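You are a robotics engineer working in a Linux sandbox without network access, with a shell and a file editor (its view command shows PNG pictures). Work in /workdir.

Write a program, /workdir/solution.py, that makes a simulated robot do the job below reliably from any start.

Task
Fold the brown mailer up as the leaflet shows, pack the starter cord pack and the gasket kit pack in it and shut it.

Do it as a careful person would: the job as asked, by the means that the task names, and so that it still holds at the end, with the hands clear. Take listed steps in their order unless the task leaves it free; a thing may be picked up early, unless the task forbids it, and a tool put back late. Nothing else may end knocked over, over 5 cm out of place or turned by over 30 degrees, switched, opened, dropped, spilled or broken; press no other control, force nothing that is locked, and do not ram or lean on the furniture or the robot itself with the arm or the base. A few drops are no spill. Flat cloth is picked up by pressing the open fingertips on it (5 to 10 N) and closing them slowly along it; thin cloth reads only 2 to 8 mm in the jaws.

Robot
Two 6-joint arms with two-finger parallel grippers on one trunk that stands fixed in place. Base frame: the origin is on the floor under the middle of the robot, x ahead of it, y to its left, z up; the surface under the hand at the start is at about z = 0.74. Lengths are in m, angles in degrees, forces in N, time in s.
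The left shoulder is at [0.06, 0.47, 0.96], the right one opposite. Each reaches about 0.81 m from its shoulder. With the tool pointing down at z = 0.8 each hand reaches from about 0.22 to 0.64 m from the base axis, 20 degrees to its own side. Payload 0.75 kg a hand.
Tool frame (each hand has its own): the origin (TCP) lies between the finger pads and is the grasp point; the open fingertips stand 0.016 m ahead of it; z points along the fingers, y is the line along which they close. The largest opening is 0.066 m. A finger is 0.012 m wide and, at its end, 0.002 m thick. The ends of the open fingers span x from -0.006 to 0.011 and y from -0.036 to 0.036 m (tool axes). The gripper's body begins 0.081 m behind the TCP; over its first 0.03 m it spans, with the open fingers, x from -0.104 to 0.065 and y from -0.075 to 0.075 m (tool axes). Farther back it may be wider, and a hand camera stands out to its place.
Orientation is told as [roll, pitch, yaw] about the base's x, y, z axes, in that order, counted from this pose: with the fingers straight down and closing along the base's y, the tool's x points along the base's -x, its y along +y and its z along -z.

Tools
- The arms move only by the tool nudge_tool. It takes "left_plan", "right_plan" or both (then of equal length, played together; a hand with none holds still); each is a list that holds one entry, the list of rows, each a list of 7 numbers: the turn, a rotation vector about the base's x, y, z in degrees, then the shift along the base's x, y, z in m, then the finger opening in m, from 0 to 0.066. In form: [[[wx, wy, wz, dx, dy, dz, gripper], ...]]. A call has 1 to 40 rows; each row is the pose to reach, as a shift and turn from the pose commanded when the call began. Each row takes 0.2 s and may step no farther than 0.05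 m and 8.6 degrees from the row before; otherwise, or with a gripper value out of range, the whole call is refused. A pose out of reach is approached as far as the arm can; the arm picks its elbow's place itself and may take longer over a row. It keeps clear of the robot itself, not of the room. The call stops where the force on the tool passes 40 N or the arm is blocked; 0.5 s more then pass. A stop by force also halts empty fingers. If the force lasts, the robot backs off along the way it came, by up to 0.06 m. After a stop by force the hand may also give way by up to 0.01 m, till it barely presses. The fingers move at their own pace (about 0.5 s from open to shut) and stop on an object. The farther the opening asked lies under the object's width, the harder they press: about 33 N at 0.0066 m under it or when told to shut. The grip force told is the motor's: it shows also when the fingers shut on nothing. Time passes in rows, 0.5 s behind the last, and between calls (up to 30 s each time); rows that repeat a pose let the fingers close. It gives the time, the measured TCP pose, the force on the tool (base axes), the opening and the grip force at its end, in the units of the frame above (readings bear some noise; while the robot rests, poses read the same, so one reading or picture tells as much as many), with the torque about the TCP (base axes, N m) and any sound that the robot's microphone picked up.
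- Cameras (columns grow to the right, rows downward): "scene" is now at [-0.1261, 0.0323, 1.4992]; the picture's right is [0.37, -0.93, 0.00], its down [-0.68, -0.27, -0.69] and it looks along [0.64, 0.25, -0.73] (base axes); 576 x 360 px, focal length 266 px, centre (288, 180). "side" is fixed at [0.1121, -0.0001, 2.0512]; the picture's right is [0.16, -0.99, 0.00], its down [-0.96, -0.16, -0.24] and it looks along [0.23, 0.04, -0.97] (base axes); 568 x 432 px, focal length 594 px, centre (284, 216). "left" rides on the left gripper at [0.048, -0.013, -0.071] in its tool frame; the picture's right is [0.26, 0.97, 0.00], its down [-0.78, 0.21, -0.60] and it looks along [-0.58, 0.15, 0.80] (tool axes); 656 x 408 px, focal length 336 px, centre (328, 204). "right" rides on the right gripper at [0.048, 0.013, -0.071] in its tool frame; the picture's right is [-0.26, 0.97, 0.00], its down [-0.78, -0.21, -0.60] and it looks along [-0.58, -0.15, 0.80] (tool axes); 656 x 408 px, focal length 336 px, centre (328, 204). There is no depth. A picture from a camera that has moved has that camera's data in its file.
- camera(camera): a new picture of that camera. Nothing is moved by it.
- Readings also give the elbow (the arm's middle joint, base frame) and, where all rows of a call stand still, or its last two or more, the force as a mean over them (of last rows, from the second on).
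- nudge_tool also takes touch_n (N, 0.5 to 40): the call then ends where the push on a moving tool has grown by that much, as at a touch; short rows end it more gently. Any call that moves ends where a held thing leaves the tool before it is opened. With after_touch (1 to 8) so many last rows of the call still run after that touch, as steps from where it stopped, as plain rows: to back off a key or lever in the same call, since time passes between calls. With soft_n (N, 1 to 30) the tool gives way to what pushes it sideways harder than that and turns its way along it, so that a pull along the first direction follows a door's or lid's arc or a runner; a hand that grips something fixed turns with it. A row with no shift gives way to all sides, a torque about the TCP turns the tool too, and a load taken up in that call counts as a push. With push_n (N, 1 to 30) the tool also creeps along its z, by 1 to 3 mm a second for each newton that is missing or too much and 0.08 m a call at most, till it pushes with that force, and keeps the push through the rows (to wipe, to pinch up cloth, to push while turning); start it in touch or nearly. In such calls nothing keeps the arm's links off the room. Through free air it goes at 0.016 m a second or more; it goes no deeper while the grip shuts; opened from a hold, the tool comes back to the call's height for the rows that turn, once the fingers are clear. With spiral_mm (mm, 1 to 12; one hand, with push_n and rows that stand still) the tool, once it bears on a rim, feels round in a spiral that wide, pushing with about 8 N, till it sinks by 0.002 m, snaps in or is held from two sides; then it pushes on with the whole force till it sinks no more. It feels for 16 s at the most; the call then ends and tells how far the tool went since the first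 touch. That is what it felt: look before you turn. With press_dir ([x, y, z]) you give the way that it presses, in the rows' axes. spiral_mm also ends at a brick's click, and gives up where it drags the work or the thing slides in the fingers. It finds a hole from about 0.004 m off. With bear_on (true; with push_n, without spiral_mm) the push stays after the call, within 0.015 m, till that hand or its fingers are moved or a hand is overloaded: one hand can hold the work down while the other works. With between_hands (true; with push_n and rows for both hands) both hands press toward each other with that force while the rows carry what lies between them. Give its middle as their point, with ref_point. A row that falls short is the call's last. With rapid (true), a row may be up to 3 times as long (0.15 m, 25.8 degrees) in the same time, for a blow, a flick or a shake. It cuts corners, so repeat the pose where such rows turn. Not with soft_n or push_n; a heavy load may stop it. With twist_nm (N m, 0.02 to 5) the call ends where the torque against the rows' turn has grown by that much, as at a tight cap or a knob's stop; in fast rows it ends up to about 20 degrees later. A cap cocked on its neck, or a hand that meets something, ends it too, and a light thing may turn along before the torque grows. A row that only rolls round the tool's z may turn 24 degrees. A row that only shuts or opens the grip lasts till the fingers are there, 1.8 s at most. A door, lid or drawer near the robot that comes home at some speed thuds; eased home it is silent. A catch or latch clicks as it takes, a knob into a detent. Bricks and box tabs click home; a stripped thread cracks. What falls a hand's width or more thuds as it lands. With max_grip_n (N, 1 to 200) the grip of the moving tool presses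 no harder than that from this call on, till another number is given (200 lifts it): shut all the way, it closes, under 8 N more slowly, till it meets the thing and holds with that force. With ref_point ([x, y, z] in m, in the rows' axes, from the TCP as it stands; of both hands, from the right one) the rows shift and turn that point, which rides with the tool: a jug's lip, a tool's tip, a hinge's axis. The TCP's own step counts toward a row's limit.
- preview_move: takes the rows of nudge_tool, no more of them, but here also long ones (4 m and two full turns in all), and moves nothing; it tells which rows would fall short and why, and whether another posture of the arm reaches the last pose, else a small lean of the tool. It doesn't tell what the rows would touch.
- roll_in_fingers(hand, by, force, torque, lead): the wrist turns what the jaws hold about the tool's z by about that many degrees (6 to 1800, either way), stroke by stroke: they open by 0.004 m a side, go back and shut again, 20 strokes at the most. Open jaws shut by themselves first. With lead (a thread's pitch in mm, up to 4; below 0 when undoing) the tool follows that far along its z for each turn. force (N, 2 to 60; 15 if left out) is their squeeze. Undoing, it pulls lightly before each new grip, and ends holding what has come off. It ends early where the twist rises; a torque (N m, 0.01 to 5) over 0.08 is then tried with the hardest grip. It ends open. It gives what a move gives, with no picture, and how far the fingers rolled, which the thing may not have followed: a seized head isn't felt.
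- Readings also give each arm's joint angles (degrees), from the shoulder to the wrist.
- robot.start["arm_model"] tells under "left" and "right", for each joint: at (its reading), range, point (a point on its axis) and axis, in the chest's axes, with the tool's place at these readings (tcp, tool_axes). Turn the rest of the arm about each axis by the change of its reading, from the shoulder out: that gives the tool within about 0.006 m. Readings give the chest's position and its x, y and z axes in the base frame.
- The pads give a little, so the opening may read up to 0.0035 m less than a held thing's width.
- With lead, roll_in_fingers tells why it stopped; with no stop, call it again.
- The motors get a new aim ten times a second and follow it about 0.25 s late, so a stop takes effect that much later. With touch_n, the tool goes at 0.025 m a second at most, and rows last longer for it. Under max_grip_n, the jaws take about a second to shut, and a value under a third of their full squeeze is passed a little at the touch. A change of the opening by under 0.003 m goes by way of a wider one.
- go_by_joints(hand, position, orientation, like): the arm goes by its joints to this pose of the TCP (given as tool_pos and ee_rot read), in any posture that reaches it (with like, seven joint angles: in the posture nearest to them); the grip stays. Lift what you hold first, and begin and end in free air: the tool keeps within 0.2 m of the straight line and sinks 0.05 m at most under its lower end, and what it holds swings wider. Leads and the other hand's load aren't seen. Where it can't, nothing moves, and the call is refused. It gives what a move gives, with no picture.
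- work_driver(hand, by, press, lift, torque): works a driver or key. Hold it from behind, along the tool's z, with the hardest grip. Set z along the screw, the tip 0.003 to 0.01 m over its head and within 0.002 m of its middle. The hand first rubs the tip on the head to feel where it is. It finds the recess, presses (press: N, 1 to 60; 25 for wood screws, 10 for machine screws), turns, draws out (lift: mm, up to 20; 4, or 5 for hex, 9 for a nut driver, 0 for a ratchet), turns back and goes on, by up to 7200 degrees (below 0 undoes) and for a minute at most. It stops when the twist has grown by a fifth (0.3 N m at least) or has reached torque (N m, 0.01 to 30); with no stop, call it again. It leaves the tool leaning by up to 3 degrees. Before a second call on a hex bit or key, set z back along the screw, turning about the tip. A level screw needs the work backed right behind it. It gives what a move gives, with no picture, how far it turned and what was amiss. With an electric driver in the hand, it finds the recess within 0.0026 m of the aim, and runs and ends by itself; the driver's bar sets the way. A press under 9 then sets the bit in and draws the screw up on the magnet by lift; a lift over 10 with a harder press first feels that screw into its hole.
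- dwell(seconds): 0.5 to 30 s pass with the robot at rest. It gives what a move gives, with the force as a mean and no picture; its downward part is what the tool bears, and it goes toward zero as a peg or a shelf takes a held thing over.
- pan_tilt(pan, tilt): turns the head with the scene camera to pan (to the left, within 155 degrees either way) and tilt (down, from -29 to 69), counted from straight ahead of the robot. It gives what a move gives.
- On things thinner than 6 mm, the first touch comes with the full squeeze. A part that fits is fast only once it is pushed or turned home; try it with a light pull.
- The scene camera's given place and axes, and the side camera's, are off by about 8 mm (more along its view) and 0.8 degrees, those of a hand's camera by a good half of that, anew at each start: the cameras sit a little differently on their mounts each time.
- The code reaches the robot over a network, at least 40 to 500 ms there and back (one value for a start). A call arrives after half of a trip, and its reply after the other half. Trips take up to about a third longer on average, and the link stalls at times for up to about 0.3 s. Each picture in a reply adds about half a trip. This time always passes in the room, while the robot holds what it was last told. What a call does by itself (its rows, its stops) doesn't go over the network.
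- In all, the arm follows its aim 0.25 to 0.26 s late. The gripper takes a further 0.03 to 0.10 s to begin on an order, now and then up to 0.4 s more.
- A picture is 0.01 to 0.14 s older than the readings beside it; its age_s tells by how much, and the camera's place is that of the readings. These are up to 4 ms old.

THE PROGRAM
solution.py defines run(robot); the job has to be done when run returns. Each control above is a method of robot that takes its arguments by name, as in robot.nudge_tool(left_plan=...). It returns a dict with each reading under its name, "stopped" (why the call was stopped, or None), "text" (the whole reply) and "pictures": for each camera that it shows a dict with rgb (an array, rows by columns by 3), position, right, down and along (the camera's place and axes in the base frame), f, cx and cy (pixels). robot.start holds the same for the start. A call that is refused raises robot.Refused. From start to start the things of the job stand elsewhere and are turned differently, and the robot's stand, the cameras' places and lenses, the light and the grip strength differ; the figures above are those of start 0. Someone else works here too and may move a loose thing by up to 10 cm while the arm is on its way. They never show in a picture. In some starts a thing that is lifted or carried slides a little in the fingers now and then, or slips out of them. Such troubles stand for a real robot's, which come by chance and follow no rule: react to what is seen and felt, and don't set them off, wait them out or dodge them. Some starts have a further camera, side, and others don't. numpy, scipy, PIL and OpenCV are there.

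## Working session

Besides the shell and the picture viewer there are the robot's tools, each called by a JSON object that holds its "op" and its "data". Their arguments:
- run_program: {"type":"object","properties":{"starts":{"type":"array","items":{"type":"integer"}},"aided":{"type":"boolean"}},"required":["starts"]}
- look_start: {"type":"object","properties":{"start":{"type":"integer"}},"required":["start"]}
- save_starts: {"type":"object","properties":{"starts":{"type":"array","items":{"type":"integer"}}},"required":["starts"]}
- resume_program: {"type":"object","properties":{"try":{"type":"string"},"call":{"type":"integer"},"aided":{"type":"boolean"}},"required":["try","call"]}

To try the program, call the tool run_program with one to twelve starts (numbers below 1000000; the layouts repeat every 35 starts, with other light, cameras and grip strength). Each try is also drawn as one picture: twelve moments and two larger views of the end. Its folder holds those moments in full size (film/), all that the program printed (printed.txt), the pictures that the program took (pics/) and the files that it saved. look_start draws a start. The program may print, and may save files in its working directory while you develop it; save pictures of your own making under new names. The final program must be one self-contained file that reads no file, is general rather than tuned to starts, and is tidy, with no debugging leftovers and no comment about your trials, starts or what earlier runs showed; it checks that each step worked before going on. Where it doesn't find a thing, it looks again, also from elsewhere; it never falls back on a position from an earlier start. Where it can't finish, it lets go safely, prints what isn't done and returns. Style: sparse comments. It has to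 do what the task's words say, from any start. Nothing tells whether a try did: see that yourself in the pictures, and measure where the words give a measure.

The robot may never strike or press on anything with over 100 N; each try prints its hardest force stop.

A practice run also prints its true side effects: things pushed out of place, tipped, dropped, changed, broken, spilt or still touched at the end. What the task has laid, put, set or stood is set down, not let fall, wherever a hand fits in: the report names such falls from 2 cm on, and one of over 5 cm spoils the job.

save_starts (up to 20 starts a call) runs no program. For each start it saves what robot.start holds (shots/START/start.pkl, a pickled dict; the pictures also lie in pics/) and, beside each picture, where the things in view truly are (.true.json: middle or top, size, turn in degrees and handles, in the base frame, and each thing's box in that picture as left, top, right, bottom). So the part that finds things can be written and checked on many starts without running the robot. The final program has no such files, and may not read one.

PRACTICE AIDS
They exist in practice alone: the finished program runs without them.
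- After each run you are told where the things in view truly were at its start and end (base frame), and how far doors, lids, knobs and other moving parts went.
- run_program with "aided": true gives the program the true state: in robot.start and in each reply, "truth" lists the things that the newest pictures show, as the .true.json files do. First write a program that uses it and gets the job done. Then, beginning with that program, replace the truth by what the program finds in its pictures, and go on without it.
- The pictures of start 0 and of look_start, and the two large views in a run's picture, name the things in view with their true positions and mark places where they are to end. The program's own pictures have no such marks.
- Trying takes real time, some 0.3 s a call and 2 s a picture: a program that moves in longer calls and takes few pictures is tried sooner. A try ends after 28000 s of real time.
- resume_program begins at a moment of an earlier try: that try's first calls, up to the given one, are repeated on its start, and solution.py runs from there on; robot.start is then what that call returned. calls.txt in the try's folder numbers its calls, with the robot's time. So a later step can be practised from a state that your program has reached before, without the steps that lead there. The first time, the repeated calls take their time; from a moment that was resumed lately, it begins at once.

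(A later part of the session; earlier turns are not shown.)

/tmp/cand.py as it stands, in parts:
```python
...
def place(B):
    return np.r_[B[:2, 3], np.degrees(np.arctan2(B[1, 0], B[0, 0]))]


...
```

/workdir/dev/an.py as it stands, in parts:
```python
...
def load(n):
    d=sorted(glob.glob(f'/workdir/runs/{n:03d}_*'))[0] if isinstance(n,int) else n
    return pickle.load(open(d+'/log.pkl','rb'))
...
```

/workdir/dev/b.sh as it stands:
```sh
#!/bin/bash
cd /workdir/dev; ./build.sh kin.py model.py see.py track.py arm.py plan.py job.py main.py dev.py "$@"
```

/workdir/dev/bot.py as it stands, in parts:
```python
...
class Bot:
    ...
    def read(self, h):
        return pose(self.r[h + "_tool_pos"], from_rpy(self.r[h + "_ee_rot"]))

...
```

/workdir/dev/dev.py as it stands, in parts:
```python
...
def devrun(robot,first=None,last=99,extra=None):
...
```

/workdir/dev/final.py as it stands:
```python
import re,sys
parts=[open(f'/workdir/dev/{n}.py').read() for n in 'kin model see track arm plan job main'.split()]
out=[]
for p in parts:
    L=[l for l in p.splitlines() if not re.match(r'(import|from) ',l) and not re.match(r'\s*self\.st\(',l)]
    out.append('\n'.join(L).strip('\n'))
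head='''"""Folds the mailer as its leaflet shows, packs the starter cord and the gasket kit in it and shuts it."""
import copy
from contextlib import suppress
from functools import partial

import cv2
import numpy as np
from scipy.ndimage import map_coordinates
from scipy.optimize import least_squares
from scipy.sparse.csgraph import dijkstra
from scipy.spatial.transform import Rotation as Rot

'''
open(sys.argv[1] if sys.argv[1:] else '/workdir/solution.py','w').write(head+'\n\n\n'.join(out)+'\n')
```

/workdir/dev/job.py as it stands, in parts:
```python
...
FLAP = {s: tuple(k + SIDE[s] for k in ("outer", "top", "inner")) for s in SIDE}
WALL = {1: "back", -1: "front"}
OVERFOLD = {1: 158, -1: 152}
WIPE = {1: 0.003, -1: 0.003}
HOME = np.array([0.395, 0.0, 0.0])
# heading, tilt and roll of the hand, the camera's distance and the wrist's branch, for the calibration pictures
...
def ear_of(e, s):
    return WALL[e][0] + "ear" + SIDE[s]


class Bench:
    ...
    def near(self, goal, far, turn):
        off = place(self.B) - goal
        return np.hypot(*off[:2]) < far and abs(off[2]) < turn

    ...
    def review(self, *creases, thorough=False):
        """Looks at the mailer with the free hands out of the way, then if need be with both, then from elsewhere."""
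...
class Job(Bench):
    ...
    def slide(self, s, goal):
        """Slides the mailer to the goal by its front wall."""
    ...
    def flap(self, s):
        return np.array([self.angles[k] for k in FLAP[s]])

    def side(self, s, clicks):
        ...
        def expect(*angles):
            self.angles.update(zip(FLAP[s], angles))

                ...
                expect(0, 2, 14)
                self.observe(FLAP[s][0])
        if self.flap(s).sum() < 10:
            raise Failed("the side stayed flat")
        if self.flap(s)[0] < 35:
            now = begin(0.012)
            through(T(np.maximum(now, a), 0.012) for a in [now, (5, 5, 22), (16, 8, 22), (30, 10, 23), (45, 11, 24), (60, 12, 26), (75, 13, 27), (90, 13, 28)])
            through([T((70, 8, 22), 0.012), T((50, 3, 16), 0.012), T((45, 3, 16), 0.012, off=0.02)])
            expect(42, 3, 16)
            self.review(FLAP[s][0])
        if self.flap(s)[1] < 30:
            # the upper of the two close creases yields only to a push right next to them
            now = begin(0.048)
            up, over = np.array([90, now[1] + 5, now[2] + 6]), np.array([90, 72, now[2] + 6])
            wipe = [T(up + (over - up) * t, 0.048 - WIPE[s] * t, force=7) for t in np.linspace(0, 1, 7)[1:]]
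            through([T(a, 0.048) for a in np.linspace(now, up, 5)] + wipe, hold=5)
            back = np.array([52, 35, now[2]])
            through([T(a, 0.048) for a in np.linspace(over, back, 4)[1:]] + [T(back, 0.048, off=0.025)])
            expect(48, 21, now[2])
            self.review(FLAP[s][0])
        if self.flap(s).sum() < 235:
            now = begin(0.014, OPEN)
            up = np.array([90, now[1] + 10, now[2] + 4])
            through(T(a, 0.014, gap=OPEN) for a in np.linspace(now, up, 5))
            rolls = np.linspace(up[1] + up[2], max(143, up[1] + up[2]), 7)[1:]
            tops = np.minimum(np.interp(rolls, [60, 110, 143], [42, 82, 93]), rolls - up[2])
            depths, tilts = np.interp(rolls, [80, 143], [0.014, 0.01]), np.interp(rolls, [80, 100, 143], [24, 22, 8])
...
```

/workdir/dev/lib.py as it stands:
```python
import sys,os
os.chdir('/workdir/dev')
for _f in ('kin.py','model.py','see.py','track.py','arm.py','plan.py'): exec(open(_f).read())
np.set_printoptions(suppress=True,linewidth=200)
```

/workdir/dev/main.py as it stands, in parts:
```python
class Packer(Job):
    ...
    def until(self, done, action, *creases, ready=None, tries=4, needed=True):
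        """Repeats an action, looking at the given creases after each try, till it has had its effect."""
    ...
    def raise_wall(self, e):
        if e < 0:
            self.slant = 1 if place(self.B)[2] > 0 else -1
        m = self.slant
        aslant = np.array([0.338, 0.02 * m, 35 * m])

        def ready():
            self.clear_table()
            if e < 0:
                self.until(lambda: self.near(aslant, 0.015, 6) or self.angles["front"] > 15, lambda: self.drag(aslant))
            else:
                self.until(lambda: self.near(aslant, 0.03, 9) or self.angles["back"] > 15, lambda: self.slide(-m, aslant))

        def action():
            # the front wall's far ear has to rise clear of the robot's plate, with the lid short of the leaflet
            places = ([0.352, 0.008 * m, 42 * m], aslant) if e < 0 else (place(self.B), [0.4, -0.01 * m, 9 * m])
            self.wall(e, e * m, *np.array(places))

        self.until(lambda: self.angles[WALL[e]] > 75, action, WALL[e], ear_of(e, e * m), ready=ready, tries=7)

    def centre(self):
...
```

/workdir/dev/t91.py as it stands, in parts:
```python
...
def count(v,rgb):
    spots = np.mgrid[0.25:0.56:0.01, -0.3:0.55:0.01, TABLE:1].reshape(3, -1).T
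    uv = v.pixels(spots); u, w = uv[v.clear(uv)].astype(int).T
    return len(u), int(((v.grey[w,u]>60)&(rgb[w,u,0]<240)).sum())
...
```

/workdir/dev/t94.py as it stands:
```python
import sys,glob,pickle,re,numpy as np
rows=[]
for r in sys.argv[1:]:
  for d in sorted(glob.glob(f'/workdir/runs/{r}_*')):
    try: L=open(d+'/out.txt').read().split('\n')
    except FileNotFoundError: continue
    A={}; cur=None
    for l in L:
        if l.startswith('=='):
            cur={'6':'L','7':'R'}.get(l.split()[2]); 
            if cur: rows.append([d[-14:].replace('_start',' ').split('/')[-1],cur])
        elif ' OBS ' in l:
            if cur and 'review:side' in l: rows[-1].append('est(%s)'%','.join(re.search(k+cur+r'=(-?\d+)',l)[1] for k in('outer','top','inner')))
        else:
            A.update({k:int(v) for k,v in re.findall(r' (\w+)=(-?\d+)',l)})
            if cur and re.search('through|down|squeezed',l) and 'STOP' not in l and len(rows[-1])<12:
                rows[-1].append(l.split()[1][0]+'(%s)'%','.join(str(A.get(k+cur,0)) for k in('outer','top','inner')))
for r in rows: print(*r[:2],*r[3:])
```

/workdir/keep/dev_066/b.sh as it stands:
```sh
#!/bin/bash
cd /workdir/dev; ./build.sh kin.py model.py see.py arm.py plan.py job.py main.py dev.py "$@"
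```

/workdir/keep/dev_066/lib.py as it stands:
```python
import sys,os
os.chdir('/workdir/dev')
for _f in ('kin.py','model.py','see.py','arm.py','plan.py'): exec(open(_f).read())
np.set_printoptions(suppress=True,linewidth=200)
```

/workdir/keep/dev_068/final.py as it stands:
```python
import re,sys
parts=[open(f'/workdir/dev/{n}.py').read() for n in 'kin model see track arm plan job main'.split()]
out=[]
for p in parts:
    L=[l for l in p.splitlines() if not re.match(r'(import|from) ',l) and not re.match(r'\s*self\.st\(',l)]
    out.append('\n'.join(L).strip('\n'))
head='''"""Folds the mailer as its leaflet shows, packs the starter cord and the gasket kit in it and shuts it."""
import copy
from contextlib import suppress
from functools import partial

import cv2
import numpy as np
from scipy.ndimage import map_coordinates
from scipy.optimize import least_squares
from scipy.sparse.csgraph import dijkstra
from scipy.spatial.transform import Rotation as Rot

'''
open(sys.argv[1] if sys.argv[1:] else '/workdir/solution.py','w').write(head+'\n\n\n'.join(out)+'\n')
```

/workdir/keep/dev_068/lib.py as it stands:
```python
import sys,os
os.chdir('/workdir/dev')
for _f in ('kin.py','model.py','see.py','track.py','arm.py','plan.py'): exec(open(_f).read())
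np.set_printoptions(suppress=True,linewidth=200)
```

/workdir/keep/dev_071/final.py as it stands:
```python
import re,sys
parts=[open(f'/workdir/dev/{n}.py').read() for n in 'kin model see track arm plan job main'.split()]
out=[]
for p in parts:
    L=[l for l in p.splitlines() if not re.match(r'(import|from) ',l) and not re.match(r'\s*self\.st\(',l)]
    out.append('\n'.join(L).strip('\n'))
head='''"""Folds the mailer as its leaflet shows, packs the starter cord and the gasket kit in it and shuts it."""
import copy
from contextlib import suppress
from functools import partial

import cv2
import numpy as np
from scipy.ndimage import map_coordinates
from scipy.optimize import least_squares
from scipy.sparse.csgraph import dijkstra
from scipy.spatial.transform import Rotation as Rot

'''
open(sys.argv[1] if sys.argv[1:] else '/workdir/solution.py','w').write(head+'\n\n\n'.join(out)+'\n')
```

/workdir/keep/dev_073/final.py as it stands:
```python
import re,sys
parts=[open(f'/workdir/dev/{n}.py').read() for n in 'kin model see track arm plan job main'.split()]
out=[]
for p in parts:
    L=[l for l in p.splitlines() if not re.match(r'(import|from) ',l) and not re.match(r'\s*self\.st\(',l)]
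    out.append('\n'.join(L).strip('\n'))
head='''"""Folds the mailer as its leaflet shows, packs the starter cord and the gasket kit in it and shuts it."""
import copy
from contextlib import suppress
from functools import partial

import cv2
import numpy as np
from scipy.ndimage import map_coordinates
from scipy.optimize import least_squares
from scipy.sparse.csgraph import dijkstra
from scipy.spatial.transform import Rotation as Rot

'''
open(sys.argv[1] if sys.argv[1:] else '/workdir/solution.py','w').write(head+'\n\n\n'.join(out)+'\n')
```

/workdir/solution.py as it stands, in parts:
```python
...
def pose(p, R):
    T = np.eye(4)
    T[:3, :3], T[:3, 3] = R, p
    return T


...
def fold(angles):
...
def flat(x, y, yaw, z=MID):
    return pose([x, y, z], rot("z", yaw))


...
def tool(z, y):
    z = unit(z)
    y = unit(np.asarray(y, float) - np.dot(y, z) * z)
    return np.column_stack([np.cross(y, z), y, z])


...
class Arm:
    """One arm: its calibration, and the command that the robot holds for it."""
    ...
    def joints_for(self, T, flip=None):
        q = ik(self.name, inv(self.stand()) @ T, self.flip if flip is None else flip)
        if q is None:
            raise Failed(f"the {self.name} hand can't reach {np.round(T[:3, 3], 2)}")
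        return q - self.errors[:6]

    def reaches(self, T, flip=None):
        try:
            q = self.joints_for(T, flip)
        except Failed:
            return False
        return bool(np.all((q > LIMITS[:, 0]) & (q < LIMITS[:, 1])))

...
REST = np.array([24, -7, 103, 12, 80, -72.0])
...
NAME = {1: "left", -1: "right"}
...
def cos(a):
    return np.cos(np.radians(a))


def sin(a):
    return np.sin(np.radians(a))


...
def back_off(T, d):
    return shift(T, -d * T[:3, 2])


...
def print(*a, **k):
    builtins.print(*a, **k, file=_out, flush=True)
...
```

```bash
cd /workdir/dev; cp ../keep/final_088.py ../solution.py; python3 t94.py 092 | cut -c5-125; for d in ../runs/092_*; do echo "-- ${d##*start} $(head -1 $d/out.txt)"; sed -n '/raise the back/,/fold the ears/p' $d/out.txt | grep -E " back [lr] |lower|held|Trying|STOP|OBS review:until.*back" | sed 's/tip ([^)]*) //;s/box([^)]*)//;s/^#[0-9]* //' | cut -c1-90; grep -E "Trying|STOP" $d/out.txt | cut -c1-70; done
```

```text
14008 L t(44,4,12) est(43,2,15) t(87,69,24) t(47,35,12) est(47,28,21) t(89,46,15) d(89,98,64) s(89,67,113)
14008 R t(44,1,14) est(46,-1,10) t(90,66,28) t(49,33,14) est(48,32,20) t(90,44,17) d(90,96,65) s(90,71,109)
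17501 L t(42,3,15) est(42,3,17) t(90,51,34) t(48,28,16) est(48,26,21) t(90,38,19) d(90,85,80) s(90,70,111)
17501 R t(42,4,16) est(41,4,17) t(90,77,31) t(48,39,16) est(48,32,26) t(87,52,19) d(89,85,80) s(89,68,112) s(89,78,102)
17509 L t(41,1,18) est(41,4,17) t(84,82,35) t(45,42,18) est(45,40,27) t(87,57,23) d(89,98,64) s(89,70,110)
17509 R t(42,1,19) est(41,4,17) t(90,62,36) t(48,32,19) est(48,33,22) t(90,43,23) d(90,98,62) s(90,71,109)
17513 L t(41,1,18) est(46,-0,9) t(90,33,44) t(48,17,21) est(48,26,13) t(90,23,26) d(90,98,62) s(90,69,112)
17513 R t(42,9,11) est(42,4,17) t(88,90,22) t(47,46,12) est(46,38,27) t(88,63,14) d(88,97,62) s(90,69,111)
17522 L t(41,2,19) est(40,4,17) t(89,75,36) t(48,39,19) est(47,34,27) t(85,53,23) d(89,91,72) s(89,69,111)
17522 R t(44,3,12) est(47,-1,9) t(90,65,24) t(49,35,12) est(46,33,22) t(90,49,15) d(90,98,61) s(90,71,109)
3506 L t(43,3,16) est(42,4,17) t(89,59,33) t(48,30,16) est(47,31,20) t(90,39,20) d(90,98,54) s(90,71,109)
3506 R t(42,2,16) est(42,4,16) t(88,48,36) t(47,24,17) est(48,23,18) t(88,32,21) d(88,97,64) s(88,72,108)
-- 14008 wipe {1: 0.002, -1: 0.004}
back l push (1,-8,-8) F9 g4  t1 back=143 bearL=-20 bearR=-13 
lower0.003 lag 5.9 l push (1,-1,-4) F11 g3  back=146 bearL=-24 bearR=-22 
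held lag 5.9 l push (-0,1,-2) F9 g3   
OBS review:until (362,7,-10) 0.89 back=87 bearL=4 
#352 STOP stopped in row 2 (right hand): the force on the tool passed 
#406 STOP stopped in row 17 (right hand): the held thing left the tool
-- 17501 wipe {1: 0.003, -1: 0.008}
back r push (-0,1,-1) F6 g10  back=134 bearL=-1 bearR=-8 
lower0.003 lag 3.7 r push (0,1,-2) F10 g5  back=141 bearL=-11 bearR=-17 wingR=-6 
lower0.006 lag 6.3 r push (1,3,-5) F11 g5   
held lag 6.3 r push (0,1,-4) F12 g5   
OBS review:until (361,-4,9) 0.82 back=84 bearR=4 bearL  ERR:bearL=-1
#361 STOP stopped in row 19 (left hand): the held thing left the tool;
-- 17509 wipe {1: 0.008, -1: 0.003}
back r push (-1,2,-3) F10 g4  t1 back=144 bearL=-13 bearR=-22 
lower0.003 lag 5.6 r push (-1,-3,-1) F9 g3  t1 back=146 bearL=-23 bearR=-26 
held lag 5.6 r push (-1,-4,0) F9 g3  t1  
OBS review:until (363,-7,10) 0.88 back=87 bearR=5 
#402 STOP stopped in row 17 (right hand): the held thing left the tool
-- 17513 wipe {1: 0.003, -1: 0.006}
back r push (-0,4,-6) F10 g3  t2 back=145 bearL=-16 bearR=-24 front=85 
lower0.003 lag 6.6 r push (-0,-1,-3) F11 g3  t2 back=148 bearL=-28 bearR=-28 outerR=2 
held lag 6.5 r push (-1,-2,-2) F10 g2  t2  
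OBS review:until (368,-4,9) 0.90 back=88 bearR=5 
#401 STOP stopped in row 16 (right hand): the held thing left the tool
-- 17522 wipe {1: 0.006, -1: 0.003}
back r push (1,5,-6) F10 g3  t2 back=144 bearL=-14 bearR=-22 
lower0.003 lag 5.7 r push (-0,0,-3) F11 g2  t2 back=147 bearL=-27 bearR=-28 outerR=2 
held lag 5.7 r push (-1,-2,-1) F9 g2  t3  
OBS review:until (364,-4,9) 0.85 back=87 bearR=5 
#412 STOP stopped in row 17 (right hand): the held thing left the tool
-- 3506 wipe {1: 0.004, -1: 0.002}
back l push (-1,-3,-3) F9 g4  t1 back=143 bearL=-20 bearR=-12 
lower0.003 lag 5.4 l push (-0,-0,-3) F9 g4  back=145 bearL=-23 bearR=-20 
held lag 5.3 l push (-1,2,-1) F9 g3   
OBS review:until (362,6,-10) 0.89 back=86 bearL=5 
#348 STOP stopped in row 15 (left hand): the held thing left the tool;
```

```bash
cd /workdir/dev; python3 - <<'E'
s=open('job.py').read()
s=s.replace("WIPE = {1: 0.003, -1: 0.003}\n","").replace("0.048 - WIPE[s] * t","0.048 - 0.006 * t")
s=s.replace("yields only to a push right next to them","yields only to a push right next to them that wipes away from them")
old='''            expect(42, 3, 16)
            self.review(FLAP[s][0])
'''
new='''            expect(*SPRUNG)
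            self.review(FLAP[s][0])
            # pictures tell the sum of these angles better than their shares
            if np.abs(self.flap(s) - SPRUNG).max() < 12:
                expect(*SPRUNG)
'''
assert old in s
s=s.replace(old,new).replace("expect(48, 21, now[2])","expect(47, 34, now[2])").replace("OVERFOLD = {1: 158, -1: 152}\n","OVERFOLD = {1: 158, -1: 152}\nSPRUNG = (42, 3, 16)\n")
open('job.py','w').write(s)
s=open('main.py').read()
old='''ready=ready, tries=7)
'''
new=old+'''        self.until(lambda: self.angles[WALL[e]] > UPRIGHT, action, WALL[e], ear_of(e, e * m), ready=ready, tries=2, needed=False)
'''
assert s.count(old)==1
s=s.replace(old,new)
open('main.py','w').write(s)
s=open('job.py').read().replace("SPRUNG = (42, 3, 16)\n","UPRIGHT = 85.2\nSPRUNG = (42, 3, 16)\n"); open('job.py','w').write(s)
E
grep -E "^==" ../runs/092_start17501/out.txt ../runs/092_start17513/out.txt ../runs/092_start3506/out.txt | sed 's/.*start//;s/.out.txt:==//' | cut -c1-32 | tr '\n' ';'; grep -B1 "fold the ears" ../runs/092_start17501/out.txt
cat > e40.py <<'E'
def run(robot):
    devrun(robot,first=3,last=6)
E
./b.sh e40.py; N=$(grep "fold the ears" ../runs/092_start17501/out.txt | sed 's/== #//;s/ .*//'); echo "092_start17501 $N" | tee resume.txt
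```

```text
17501 #0 0 find the mailer t=0;17501 #67 1 find the packs t=115;17501 #75 2 raise the front wall;17501 #166 3 raise the back wall;17501 #207 4 fold the ears in t=;17501 #298 5 square the walls t=;17501 #331 6 roll the left side ;17501 #377 7 roll the right side;17513 #0 0 find the mailer t=0;17513 #69 1 find the packs t=118;17513 #83 2 raise the front wall;17513 #158 3 raise the back wall;17513 #197 4 fold the ears in t=;17513 #288 5 square the walls t=;17513 #310 6 roll the left side ;17513 #358 7 roll the right side;3506 #0 0 find the mailer t=0;3506 #67 1 find the packs t=123;3506 #75 2 raise the front wall ;3506 #166 3 raise the back wall ;3506 #205 4 fold the ears in t=3;3506 #296 5 square the walls t=6;3506 #318 6 roll the left side t;3506 #360 7 roll the right side ;#207 OBS review:until (361,-4,9) 0.82 back=84 bearR=4 bearL  ERR:bearL=-1
== #207 4 fold the ears in t=362
092_start17501 207
```

{"op": "resume_program", "data": {"try": "092_start17501", "call": 207, "aided": true}}

```text
start 17501: the program ran to its end; ended at 740 s after 179 calls; force stops 0; side effects: mailer is still touched; picture: runs/093_start17501/film.png
truly, at the start (base frame, m): brown mailer middle [0.288, -0.07, 0.741], turned -105.0 degrees; starter cord pack middle [0.418, 0.347, 0.749], turned -73.0 degrees; brown mailer inside top [0.292, -0.071, 0.743], turned -105.0 degrees; gasket kit pack middle [0.406, -0.336, 0.749], turned -106.0 degrees; brown mailer left wall top middle [0.329, 0.084, 0.741], turned to 0.0 degrees (shut 90.0, open 0.0); brown mailer left inner wall middle [0.338, 0.117, 0.741], turned to 0.0 degrees (shut 90.0, open 0.0); brown mailer left outer wall middle [0.32, 0.051, 0.741], turned to -0.0 degrees (shut 90.0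, open 0.0); brown mailer left back ear middle [0.401, 0.019, 0.741], turned to 0.0 degrees (shut 90.0, open 0.0); brown mailer right back ear middle [0.342, -0.204, 0.741], turned to 0.0 degrees (shut 90.0, open 0.0); brown mailer left front ear middle [0.234, 0.063, 0.741], turned to -0.0 degrees (shut 90.0, open 0.0); brown mailer right lid wing middle [0.43, -0.217, 0.741], turned to 0.0 degrees (shut 90.0, open 0.0); brown mailer right wall top middle [0.247, -0.225, 0.741], turned to 0.0 degrees (shut 90.0, open 0.0); brown mailer right inner wall middle [0.238, -0.258, 0.741], turned to 0.0 degrees (shut 90.0, open 0.0); brown mailer right outer wall middle [0.256, -0.191, 0.741], turned to -0.0 degrees (shut 90.0, open 0.0); brown mailer left lid wing middle [0.484, -0.013, 0.741], turned to 0.0 degrees (shut 90.0, open 0.0); brown mailer back wall middle [0.373, -0.093, 0.741], turned to -0.0 degrees (shut 90.0, open 0.0)
truly, at the end (base frame, m): brown mailer middle [0.392, 0.001, 0.741], turned -88.0 degrees; starter cord pack middle [0.423, 0.403, 0.749], turned -180.0 degrees; brown mailer inside top [0.396, 0.001, 0.743], turned -88.0 degrees; gasket kit pack middle [0.53, -0.339, 0.749], turned 0.0 degrees; brown mailer front wall middle [0.333, -0.001, 0.773], turned to 86.0 degrees (shut 90.0, open 0.0); brown mailer right front ear middle [0.361, -0.091, 0.773], turned to 88.8 degrees (shut 90.0, open 0.0); brown mailer right back ear middle [0.43, -0.088, 0.774], turned to 89.8 degrees (shut 90.0, open 0.0); brown mailer back wall middle [0.452, 0.003, 0.773], turned to 83.5 degrees (shut 90.0, open 0.0); brown mailer right outer wall middle [0.396, -0.124, 0.742], turned to 0.4 degrees (shut 90.0, open 0.0); brown mailer left inner wall middle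 [0.389, 0.087, 0.775], turned to 100.9 degrees (shut 90.0, open 0.0); brown mailer left front ear middle [0.355, 0.09, 0.773], turned to 89.5 degrees (shut 90.0, open 0.0); brown mailer right wall top middle [0.397, -0.159, 0.742], turned to 0.6 degrees (shut 90.0, open 0.0); brown mailer left outer wall middle [0.389, 0.094, 0.773], turned to 89.6 degrees (shut 90.0, open 0.0); brown mailer left wall top middle [0.389, 0.091, 0.805], turned to 78.3 degrees (shut 90.0, open 0.0); brown mailer left back ear middle [0.424, 0.092, 0.774], turned to 89.5 degrees (shut 90.0, open 0.0); brown mailer lid middle [0.462, 0.003, 0.859], turned to 0.1 degrees (shut 90.0, open 0.0)
truly, parts that move: brown mailer left wall top turns from 90 (shut) to 0 (open) degrees: 0 at the start, -1.4 to 86.1 on the way, 78.3 at the end; brown mailer left inner wall turns from 90 (shut) to 0 (open) degrees: 0 at the start, -0.2 to 112.1 on the way, 100.9 at the end; brown mailer left outer wall turns from 90 (shut) to 0 (open) degrees: -0 at the start, -0 to 90 on the way, 89.6 at the end; brown mailer left back ear turns from 90 (shut) to 0 (open) degrees: 0 at the start, -12.5 to 155.3 on the way, 89.5 at the end; brown mailer right back ear turns from 90 (shut) to 0 (open) degrees: 0 at the start, -21.3 to 153.7 on the way, 89.8 at the end; brown mailer left front ear turns from 90 (shut) to 0 (open) degrees: -0 at the start, -25.4 to 152.6 on the way, 89.5 at the end; brown mailer right lid wing turns from 90 (shut) to 0 (open) degrees: 0 at the start, -5.7 to 0.5 on the way, 0.4 at the end; brown mailer right wall top turns from 90 (shut) to 0 (open) degrees: 0 at the start, 0 to 2.9 on the way, 0.6 at the end
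```

```bash
cd /workdir/dev; sed -n '1,/fold the ears/p' ../runs/093_start17501/out.txt | cut -c1-140; grep -E "Trying|STOP|DONE|FAILED" ../runs/093_start17501/out.txt | cut -c1-120; python3 t94.py 093 | cut -c1-140
```

```text
resumed 092_start17501 207 361.9 361.6
== #209 3 raise the back wall t=364
Trying again: the right hand can't reach [ 0.47 -0.1   0.77]
#213 OBS review:until (360,-5,9) 0.93 back=83 bearL=-1 bearR=4 
Trying again: the right hand can't reach [ 0.47 -0.1   0.77]
#217 OBS review:until (360,-5,9) 0.93 back=83 bearR=4 
== #217 4 fold the ears in t=368
Trying again: the right hand can't reach [ 0.47 -0.1   0.77]
Trying again: the right hand can't reach [ 0.47 -0.1   0.77]
DONE 739.4
093 17501 L t(42,1,17) est(41,3,16) t(88,79,33) t(47,40,17) est(47,37,24) t(88,53,21) d(88,86,79) s(90,68,112) s(90,79,102)
```

```bash
cd /workdir/dev; cp ../keep/final_088.py ../solution.py; cat > t96.py <<'E'
import pickle,glob,numpy as np
from lib import *
arms=[]
for d in sorted(glob.glob('/workdir/runs/092_*')+glob.glob('/workdir/runs/084_*')):
    J,A,R,T=pickle.loads(pickle.load(open(d+'/lite.pkl','rb'))[200]['state']); arms.append((J['slant'],A))
for e in (1,-1):
  for x,yaw in ((.37,12),(.37,18),(.37,24),(.36,28),(.338,29),(.338,35),(.338,41),(.32,35),(.36,35)):
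    res=''
    for m,A in arms:
        s=e*m; a=Arm.__new__(Arm); a.__dict__.update(A[NAME[s]]); a.q=np.array(REST,float); first=83
        start,goal=(np.array([x,0.02*m,yaw*m]),np.array([0.4,-0.01*m,9*m])) if e>0 else (np.array([0.352,0.008*m,42*m]),np.array([0.338,0.02*m,35*m]))
        def handle(B,t,bend=None):
            R=tool([-e*sin(38),-s*cos(38),0],[0,0,e*s]); bend=np.interp(t,[0,30,60,90,120,160],[50,38,22,0,-18,-30]) if bend is None else bend
            return B@fold({WALL[e]:t,ear_of(e,s):bend})[ear_of(e,s)]@pose(np.array([96*e,129*s,0])/1000,R)
        at=lambda t:flat(*(start+(goal-start)*np.clip((t-first-20)/max(120-first,20),0,1)))
        H=handle(flat(x,0.02*m,yaw*m),first,4)
        P=[back_off(H,0.06),H]+[handle(at(t),t) for t in range(83,153,6)]
        bad=[i for i,T in enumerate(P) if not a.reaches(T)]
        Q=np.array([a.joints_for(T) for i,T in enumerate(P) if i not in bad])
        res+=f' x{bad[0]}' if bad else f' {np.abs(np.diff(Q,axis=0)).max():.0f}'
    print(e,x,yaw,res)
E
python3 t96.py; for d in ../runs/092_*; do sed -n '/raise the front/,/fold the ears/p' $d/out.txt | grep -E "OBS review:until.*front=8|slid" | cut -c1-70 | tr '\n' '|'; echo; done
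```

```text
#169 OBS review:until (351,23,27) 0.93 front=87 fearR=-3 |
#166 OBS review:until (348,-24,-28) 0.94 front=86 fearL=-3 |
#167 OBS review:until (347,-22,-28) 0.92 front=86 fearL=-1 |
#158 OBS review:until (344,-21,-31) 0.93 front=87 fearL=-3 |
#168 OBS review:until (351,-23,-27) 0.92 front=87 fearL=-4 |
#166 OBS review:until (349,23,28) 0.90 front=87 fearR=-4 |Traceback (most recent call last):
  File "/workdir/dev/t96.py", line 10, in <module>
    s=e*m; a=Arm.__new__(Arm); a.__dict__.update(A[NAME[s]]); a.q=np.array(REST,float); first=83
                                                   ^^^^
NameError: name 'NAME' is not defined
```

```bash
cd /workdir/dev; sed -i "s/^from lib import \*/from lib import *\nNAME={1:'left',-1:'right'}; WALL={1:'back',-1:'front'}; ear_of=lambda e,s:('bear' if e>0 else 'fear')+('L' if s>0 else 'R')\nexec([l for l in open('job.py') if l.startswith('REST')][0])/" t96.py; python3 t96.py
```

```text
Traceback (most recent call last):
  File "/workdir/dev/t96.py", line 4, in <module>
    exec([l for l in open('job.py') if l.startswith('REST')][0])
         ~~~~~~~~~~~~~~~~~~~~~~~~~~~~~~~~~~~~~~~~~~~~~~~~~~~^^^
IndexError: list index out of range
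```

```bash
cd /workdir/dev; sed -i "s#open('job.py')#open('../keep/final_088.py')#" t96.py; python3 t96.py
```

```text
Traceback (most recent call last):
  File "/workdir/dev/t96.py", line 18, in <module>
    H=handle(flat(x,0.02*m,yaw*m),first,4)
  File "/workdir/dev/t96.py", line 15, in handle
    R=tool([-e*sin(38),-s*cos(38),0],[0,0,e*s]); bend=np.interp(t,[0,30,60,90,120,160],[50,38,22,0,-18,-30]) if bend is None else bend
               ^^^
NameError: name 'sin' is not defined. Did you mean: 'bin'?
```

```bash
cd /workdir/dev; python3 final.py /tmp/cand.py >/dev/null; python3 - <<'E'
s=open('t96.py').read()
s="import pickle,glob,numpy as np\nexec(open('/tmp/cand.py').read())\n"+s[s.index('arms=[]'):]
open('t96.py','w').write(s)
E
python3 t96.py
```

```text
1 0.37 12  15 15 15 15 15 15 15 15 15 15 15 15 15 15
1 0.37 18  15 15 15 15 15 15 15 15 15 15 15 15 15 15
1 0.37 24  15 15 15 15 15 15 15 15 15 15 15 15 15 15
1 0.36 28  15 15 15 15 15 15 15 15 15 15 15 15 15 15
1 0.338 29  15 15 15 15 15 15 15 15 15 15 15 15 15 15
1 0.338 35  15 x5 x3 x1 x2 x4 x4 x1 x1 x2 x1 x2 x4 x3
1 0.338 41  x0 x0 x0 x0 x0 x0 x0 x0 x0 x0 x0 x0 x0 x0
1 0.32 35  x5 x2 x1 x0 x0 x2 x1 x0 x0 x0 x0 x0 x1 x1
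1 0.36 35  15 15 x5 x4 x5 15 15 x4 x4 x5 x4 x5 15 x5
-1 0.37 12  35 35 35 35 35 35 35 35 35 35 35 35 35 35
-1 0.37 18  29 29 29 29 28 29 29 29 29 29 29 29 29 29
-1 0.37 24  21 21 21 21 21 21 21 21 21 21 21 21 21 21
-1 0.36 28  18 18 18 18 18 18 18 18 18 18 18 18 18 18
-1 0.338 29  22 22 22 22 22 22 22 22 22 22 22 22 22 22
-1 0.338 35  14 14 14 14 14 14 14 14 14 14 14 14 14 14
-1 0.338 41  8 8 8 8 8 8 8 8 8 8 8 8 8 8
-1 0.32 35  18 18 18 18 18 18 18 18 18 18 18 18 18 18
-1 0.36 35  8 8 8 8 8 8 8 8 8 8 8 8 8 8
```

```bash
cd /workdir/dev; python3 - <<'E'
s=open('main.py').read()
s=s.replace('''        aslant = np.array([0.338, 0.02 * m, 35 * m])
''','''        aslant, ahead = np.array([[0.338, 0.02 * m, 35 * m], [0.4, -0.01 * m, 9 * m]])
''')
old='''                self.until(lambda: self.near(aslant, 0.03, 9) or self.angles["back"] > 15, lambda: self.slide(-m, aslant))
'''
new='''                handy = aslant + (ahead - aslant) * max(self.angles["back"] - 20, 0) / 120
                self.until(lambda: self.near(handy, 0.03, 9), lambda: self.slide(-m, handy))
'''
assert old in s
s=s.replace(old,new).replace("(place(self.B), [0.4, -0.01 * m, 9 * m])","(place(self.B), ahead)")
open('main.py','w').write(s)
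E
sed -n '/def raise_wall/,/def centre/p' main.py; sed -i 's/last=6/last=3/' e40.py; ./b.sh e40.py; cat resume.txt
```

```text
    def raise_wall(self, e):
        if e < 0:
            self.slant = 1 if place(self.B)[2] > 0 else -1
        m = self.slant
        aslant, ahead = np.array([[0.338, 0.02 * m, 35 * m], [0.4, -0.01 * m, 9 * m]])

        def ready():
            self.clear_table()
            if e < 0:
                self.until(lambda: self.near(aslant, 0.015, 6) or self.angles["front"] > 15, lambda: self.drag(aslant))
            else:
                handy = aslant + (ahead - aslant) * max(self.angles["back"] - 20, 0) / 120
                self.until(lambda: self.near(handy, 0.03, 9), lambda: self.slide(-m, handy))

        def action():
            # the front wall's far ear has to rise clear of the robot's plate, with the lid short of the leaflet
            places = ([0.352, 0.008 * m, 42 * m], aslant) if e < 0 else (place(self.B), ahead)
            self.wall(e, e * m, *np.array(places))

        self.until(lambda: self.angles[WALL[e]] > 75, action, WALL[e], ear_of(e, e * m), ready=ready, tries=7)
        self.until(lambda: self.angles[WALL[e]] > UPRIGHT, action, WALL[e], ear_of(e, e * m), ready=ready, tries=2, needed=False)

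    def centre(self):
092_start17501 207
```

{"op": "resume_program", "data": {"try": "092_start17501", "call": 207, "aided": true}}

```text
start 17501: the program ran to its end; ended at 432 s after 40 calls; force stops 0; side effects: none; picture: runs/094_start17501/film.png
truly, at the start (base frame, m): brown mailer middle [0.288, -0.07, 0.741], turned -105.0 degrees; starter cord pack middle [0.418, 0.347, 0.749], turned -73.0 degrees; brown mailer inside top [0.292, -0.071, 0.743], turned -105.0 degrees; gasket kit pack middle [0.406, -0.336, 0.749], turned -106.0 degrees; brown mailer left wall top middle [0.329, 0.084, 0.741], turned to 0.0 degrees (shut 90.0, open 0.0); brown mailer left inner wall middle [0.338, 0.117, 0.741], turned to 0.0 degrees (shut 90.0, open 0.0); brown mailer left outer wall middle [0.32, 0.051, 0.741], turned to -0.0 degrees (shut 90.0, open 0.0); brown mailer left back ear middle [0.401, 0.019, 0.741], turned to 0.0 degrees (shut 90.0, open 0.0); brown mailer right back ear middle [0.342, -0.204, 0.741], turned to 0.0 degrees (shut 90.0, open 0.0); brown mailer left front ear middle [0.234, 0.063, 0.741], turned to -0.0 degrees (shut 90.0, open 0.0); brown mailer right lid wing middle [0.43, -0.217, 0.741], turned to 0.0 degrees (shut 90.0, open 0.0); brown mailer right wall top middle [0.247, -0.225, 0.741], turned to 0.0 degrees (shut 90.0, open 0.0); brown mailer right inner wall middle [0.238, -0.258, 0.741], turned to 0.0 degrees (shut 90.0, open 0.0); brown mailer right outer wall middle [0.256, -0.191, 0.741], turned to -0.0 degrees (shut 90.0, open 0.0); brown mailer left lid wing middle [0.484, -0.013, 0.741], turned to 0.0 degrees (shut 90.0, open 0.0); brown mailer back wall middle [0.373, -0.093, 0.741], turned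 to -0.0 degrees (shut 90.0, open 0.0)
truly, at the end (base frame, m): brown mailer middle [0.369, -0.003, 0.742], turned -79.0 degrees; starter cord pack middle [0.423, 0.403, 0.749], turned -180.0 degrees; brown mailer inside top [0.373, -0.002, 0.743], turned -79.0 degrees; gasket kit pack middle [0.53, -0.339, 0.749], turned 0.0 degrees; brown mailer left lid wing middle [0.41, 0.112, 0.86], turned to 1.2 degrees (shut 90.0, open 0.0); brown mailer right lid wing middle [0.451, -0.094, 0.86], turned to 0.5 degrees (shut 90.0, open 0.0); brown mailer tuck flap middle [0.436, 0.01, 0.942], turned to 0.0 degrees (shut 90.0, open 0.0); brown mailer right front ear middle [0.33, -0.128, 0.771], turned to -7.1 degrees (shut 90.0, open 0.0); brown mailer left inner wall middle [0.331, 0.188, 0.742], turned to 0.2 degrees (shut 90.0, open 0.0); brown mailer right inner wall middle [0.406, -0.193, 0.743], turned to 1.1 degrees (shut 90.0, open 0.0); brown mailer left back ear middle [0.409, 0.122, 0.771], turned to -10.8 degrees (shut 90.0, open 0.0); brown mailer left wall top middle [0.338, 0.154, 0.742], turned to 0.3 degrees (shut 90.0, open 0.0); brown mailer right wall top middle [0.4, -0.16, 0.742], turned to 1.2 degrees (shut 90.0, open 0.0); brown mailer left front ear middle [0.287, 0.098, 0.772], turned to -3.9 degrees (shut 90.0, open 0.0); brown mailer right back ear middle [0.446, -0.105, 0.772], turned to 3.9 degrees (shut 90.0, open 0.0); brown mailer right outer wall middle [0.393, -0.126, 0.742], turned to 0.2 degrees (shut 90.0, open 0.0)
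truly, parts that move: brown mailer left wall top turns from 90 (shut) to 0 (open) degrees: 0 at the start, 0 to 0.3 on the way, 0.3 at the end; brown mailer left inner wall turns from 90 (shut) to 0 (open) degrees: 0 at the start, 0 to 0.2 on the way, 0.2 at the end; brown mailer left outer wall turns from 90 (shut) to 0 (open) degrees: -0 at the start, -0 to 0.2 on the way, 0.2 at the end; brown mailer left back ear turns from 90 (shut) to 0 (open) degrees: 0 at the start, -24.2 to 0 on the way, -10.8 at the end; brown mailer right back ear turns from 90 (shut) to 0 (open) degrees: 0 at the start, -25.7 to 6.2 on the way, 3.9 at the end; brown mailer left front ear turns from 90 (shut) to 0 (open) degrees: -0 at the start, -3.9 to -0 on the way, -3.9 at the end; brown mailer right lid wing turns from 90 (shut) to 0 (open) degrees: 0 at the start, 0 to 0.5 on the way, 0.5 at the end; brown mailer right wall top turns from 90 (shut) to 0 (open) degrees: 0 at the start, 0 to 1.8 on the way, 1.2 at the end
```

```bash
cd /workdir/dev; cp ../keep/final_088.py ../solution.py; cut -c1-140 ../runs/094_start17501/out.txt
```

```text
resumed 092_start17501 207 361.9 361.6
== #209 3 raise the back wall t=364
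#214 OBS confirm:slide (361,-5,9) 0.87  
#216 gripped l tip (-59,37,38) push (-0,1,-0) F8 g2 box(1,-1,1) t1 back=81 bearR=4 fearL=-4 fearR=-7 front=84 
#219 slid l tip (-64,38,85) push (-0,1,2) F8 g30 box(-1,-1,1)  
#225 OBS review:until (370,-4,-20) 0.89  
#231 OBS confirm:wall (370,-4,-20) 0.90  
#233 gripped r tip (60,-115,34) push (0,0,0) F8 g2 box(1,1,0)  
#234 back r tip (80,-79,30) push (-0,4,-5) F10 g4 box(22,25,12) t2 back=143 bearL=-11 bearR=-21 
#237 lower0.003 lag 5.4 r tip (79,-76,28) push (-2,-2,-1) F10 g4 box(15,25,15) t1 back=146 bearL=-23 bearR=-25 
#238 held lag 5.5 r tip (79,-75,28) push (-2,-4,0) F9 g4 box(15,25,15) t1  
#239 return r tip (96,-79,33) push (0,1,0) F11 g2 box(-1,0,31) t3 back=108 bearL=-11 bearR=6 topR=2 
#241 off r tip (104,-124,71) push (-1,-2,2) F12 g40 box(-2,-2,31) back=87 bearR=4 
#247 OBS review:until (366,-5,11) 0.90 back=87 bearR=4 back 
DONE 431.5
```

```bash
cd /workdir/dev; ls; cat final.py | head -60
```

```text
aid.py
an.py
arm.py
arm_v1.py
b.sh
bot.py
both.sh
build.sh
cal62_0.pkl
cal62_1.pkl
cal62_10.pkl
cal62_11.pkl
cal62_12.pkl
cal62_15.pkl
cal62_17.pkl
cal62_20.pkl
cal62_31.pkl
cal62_32.pkl
cal62_6.pkl
cal62_8.pkl
cal_2.pkl
cal_4.pkl
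data.py
dev.py
dev_v1.py
e1.py
e10.py
e11.py
e12.py
e13.py
e14.py
e15.py
e16.py
e17.py
e18.py
e19.py
e2.py
e20.py
e21.py
e22.py
e23.py
e24.py
e25.py
e26.py
e27.py
e28.py
e29.py
e3.py
e30.py
e31.py
e32.py
e33.py
e34.py
e35.py
e36.py
e37.py
e38.py
e39.py
e4.py
e40.py
e5.py
e6.py
e7.py
e8.py
e9.py
ends.py
ends2.py
ex.py
fake.py
final.py
geo.py
job.py
job_v1.py
job_v2.py
job_v3.py
job_v4.py
job_v5.py
kin.py
lib.py
main.py
main_v1.py
main_v2.py
mock.py
model.py
model_v1.py
obs.py
plan.py
prim.py
resume.txt
see.py
see_v1.py
see_v2.py
see_v3.py
sheet.py
srch.py
strip.py
sum.sh
t1.py
t10.py
t11.py
t12.py
t13.py
t14.py
t15.py
t16.py
t17.py
t18.py
t19.py
t2.py
t20.py
t21.py
t22.py
t23.py
t24.py
t25.py
t26.py
t27.py
t28.py
t29.py
t3.py
t30.py
t31.py
t32.py
t33.py
t34.py
t35.py
t36.py
t37.py
t38.py
t39.py
t4.py
t40.py
t41.py
t42.py
t43.py
t44.py
t45.py
t46.py
t47.py
t48.py
t49.py
t5.py
t50.py
t51.py
t52.py
t53.py
t54.py
t55.py
t56.py
t57.py
t58.py
t59.py
t6.py
t60.py
t61.py
t62.py
t63.py
t64.py
t65.py
t66.py
t67.py
t68.py
t69.py
t7.py
t70.py
t71.py
t72.py
t73.py
t74.py
t75.py
t76.py
t77.py
t78.py
t79.py
t8.py
t80.py
t81.py
t82.py
t83.py
t84.py
t85.py
t86.py
t87.py
t88.py
t89.py
t9.py
t90.py
t91.py
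t92.py
t93.py
t94.py
t95.py
t96.py
track.py
track_a.py
unused.py
import re,sys
parts=[open(f'/workdir/dev/{n}.py').read() for n in 'kin model see track arm plan job main'.split()]
out=[]
for p in parts:
    L=[l for l in p.splitlines() if not re.match(r'(import|from) ',l) and not re.match(r'\s*self\.st\(',l)]
    out.append('\n'.join(L).strip('\n'))
head='''"""Folds the mailer as its leaflet shows, packs the starter cord and the gasket kit in it and shuts it."""
import copy
from contextlib import suppress
from functools import partial

import cv2
import numpy as np
from scipy.ndimage import map_coordinates
from scipy.optimize import least_squares
from scipy.sparse.csgraph import dijkstra
from scipy.spatial.transform import Rotation as Rot

'''
open(sys.argv[1] if sys.argv[1:] else '/workdir/solution.py','w').write(head+'\n\n\n'.join(out)+'\n')
```

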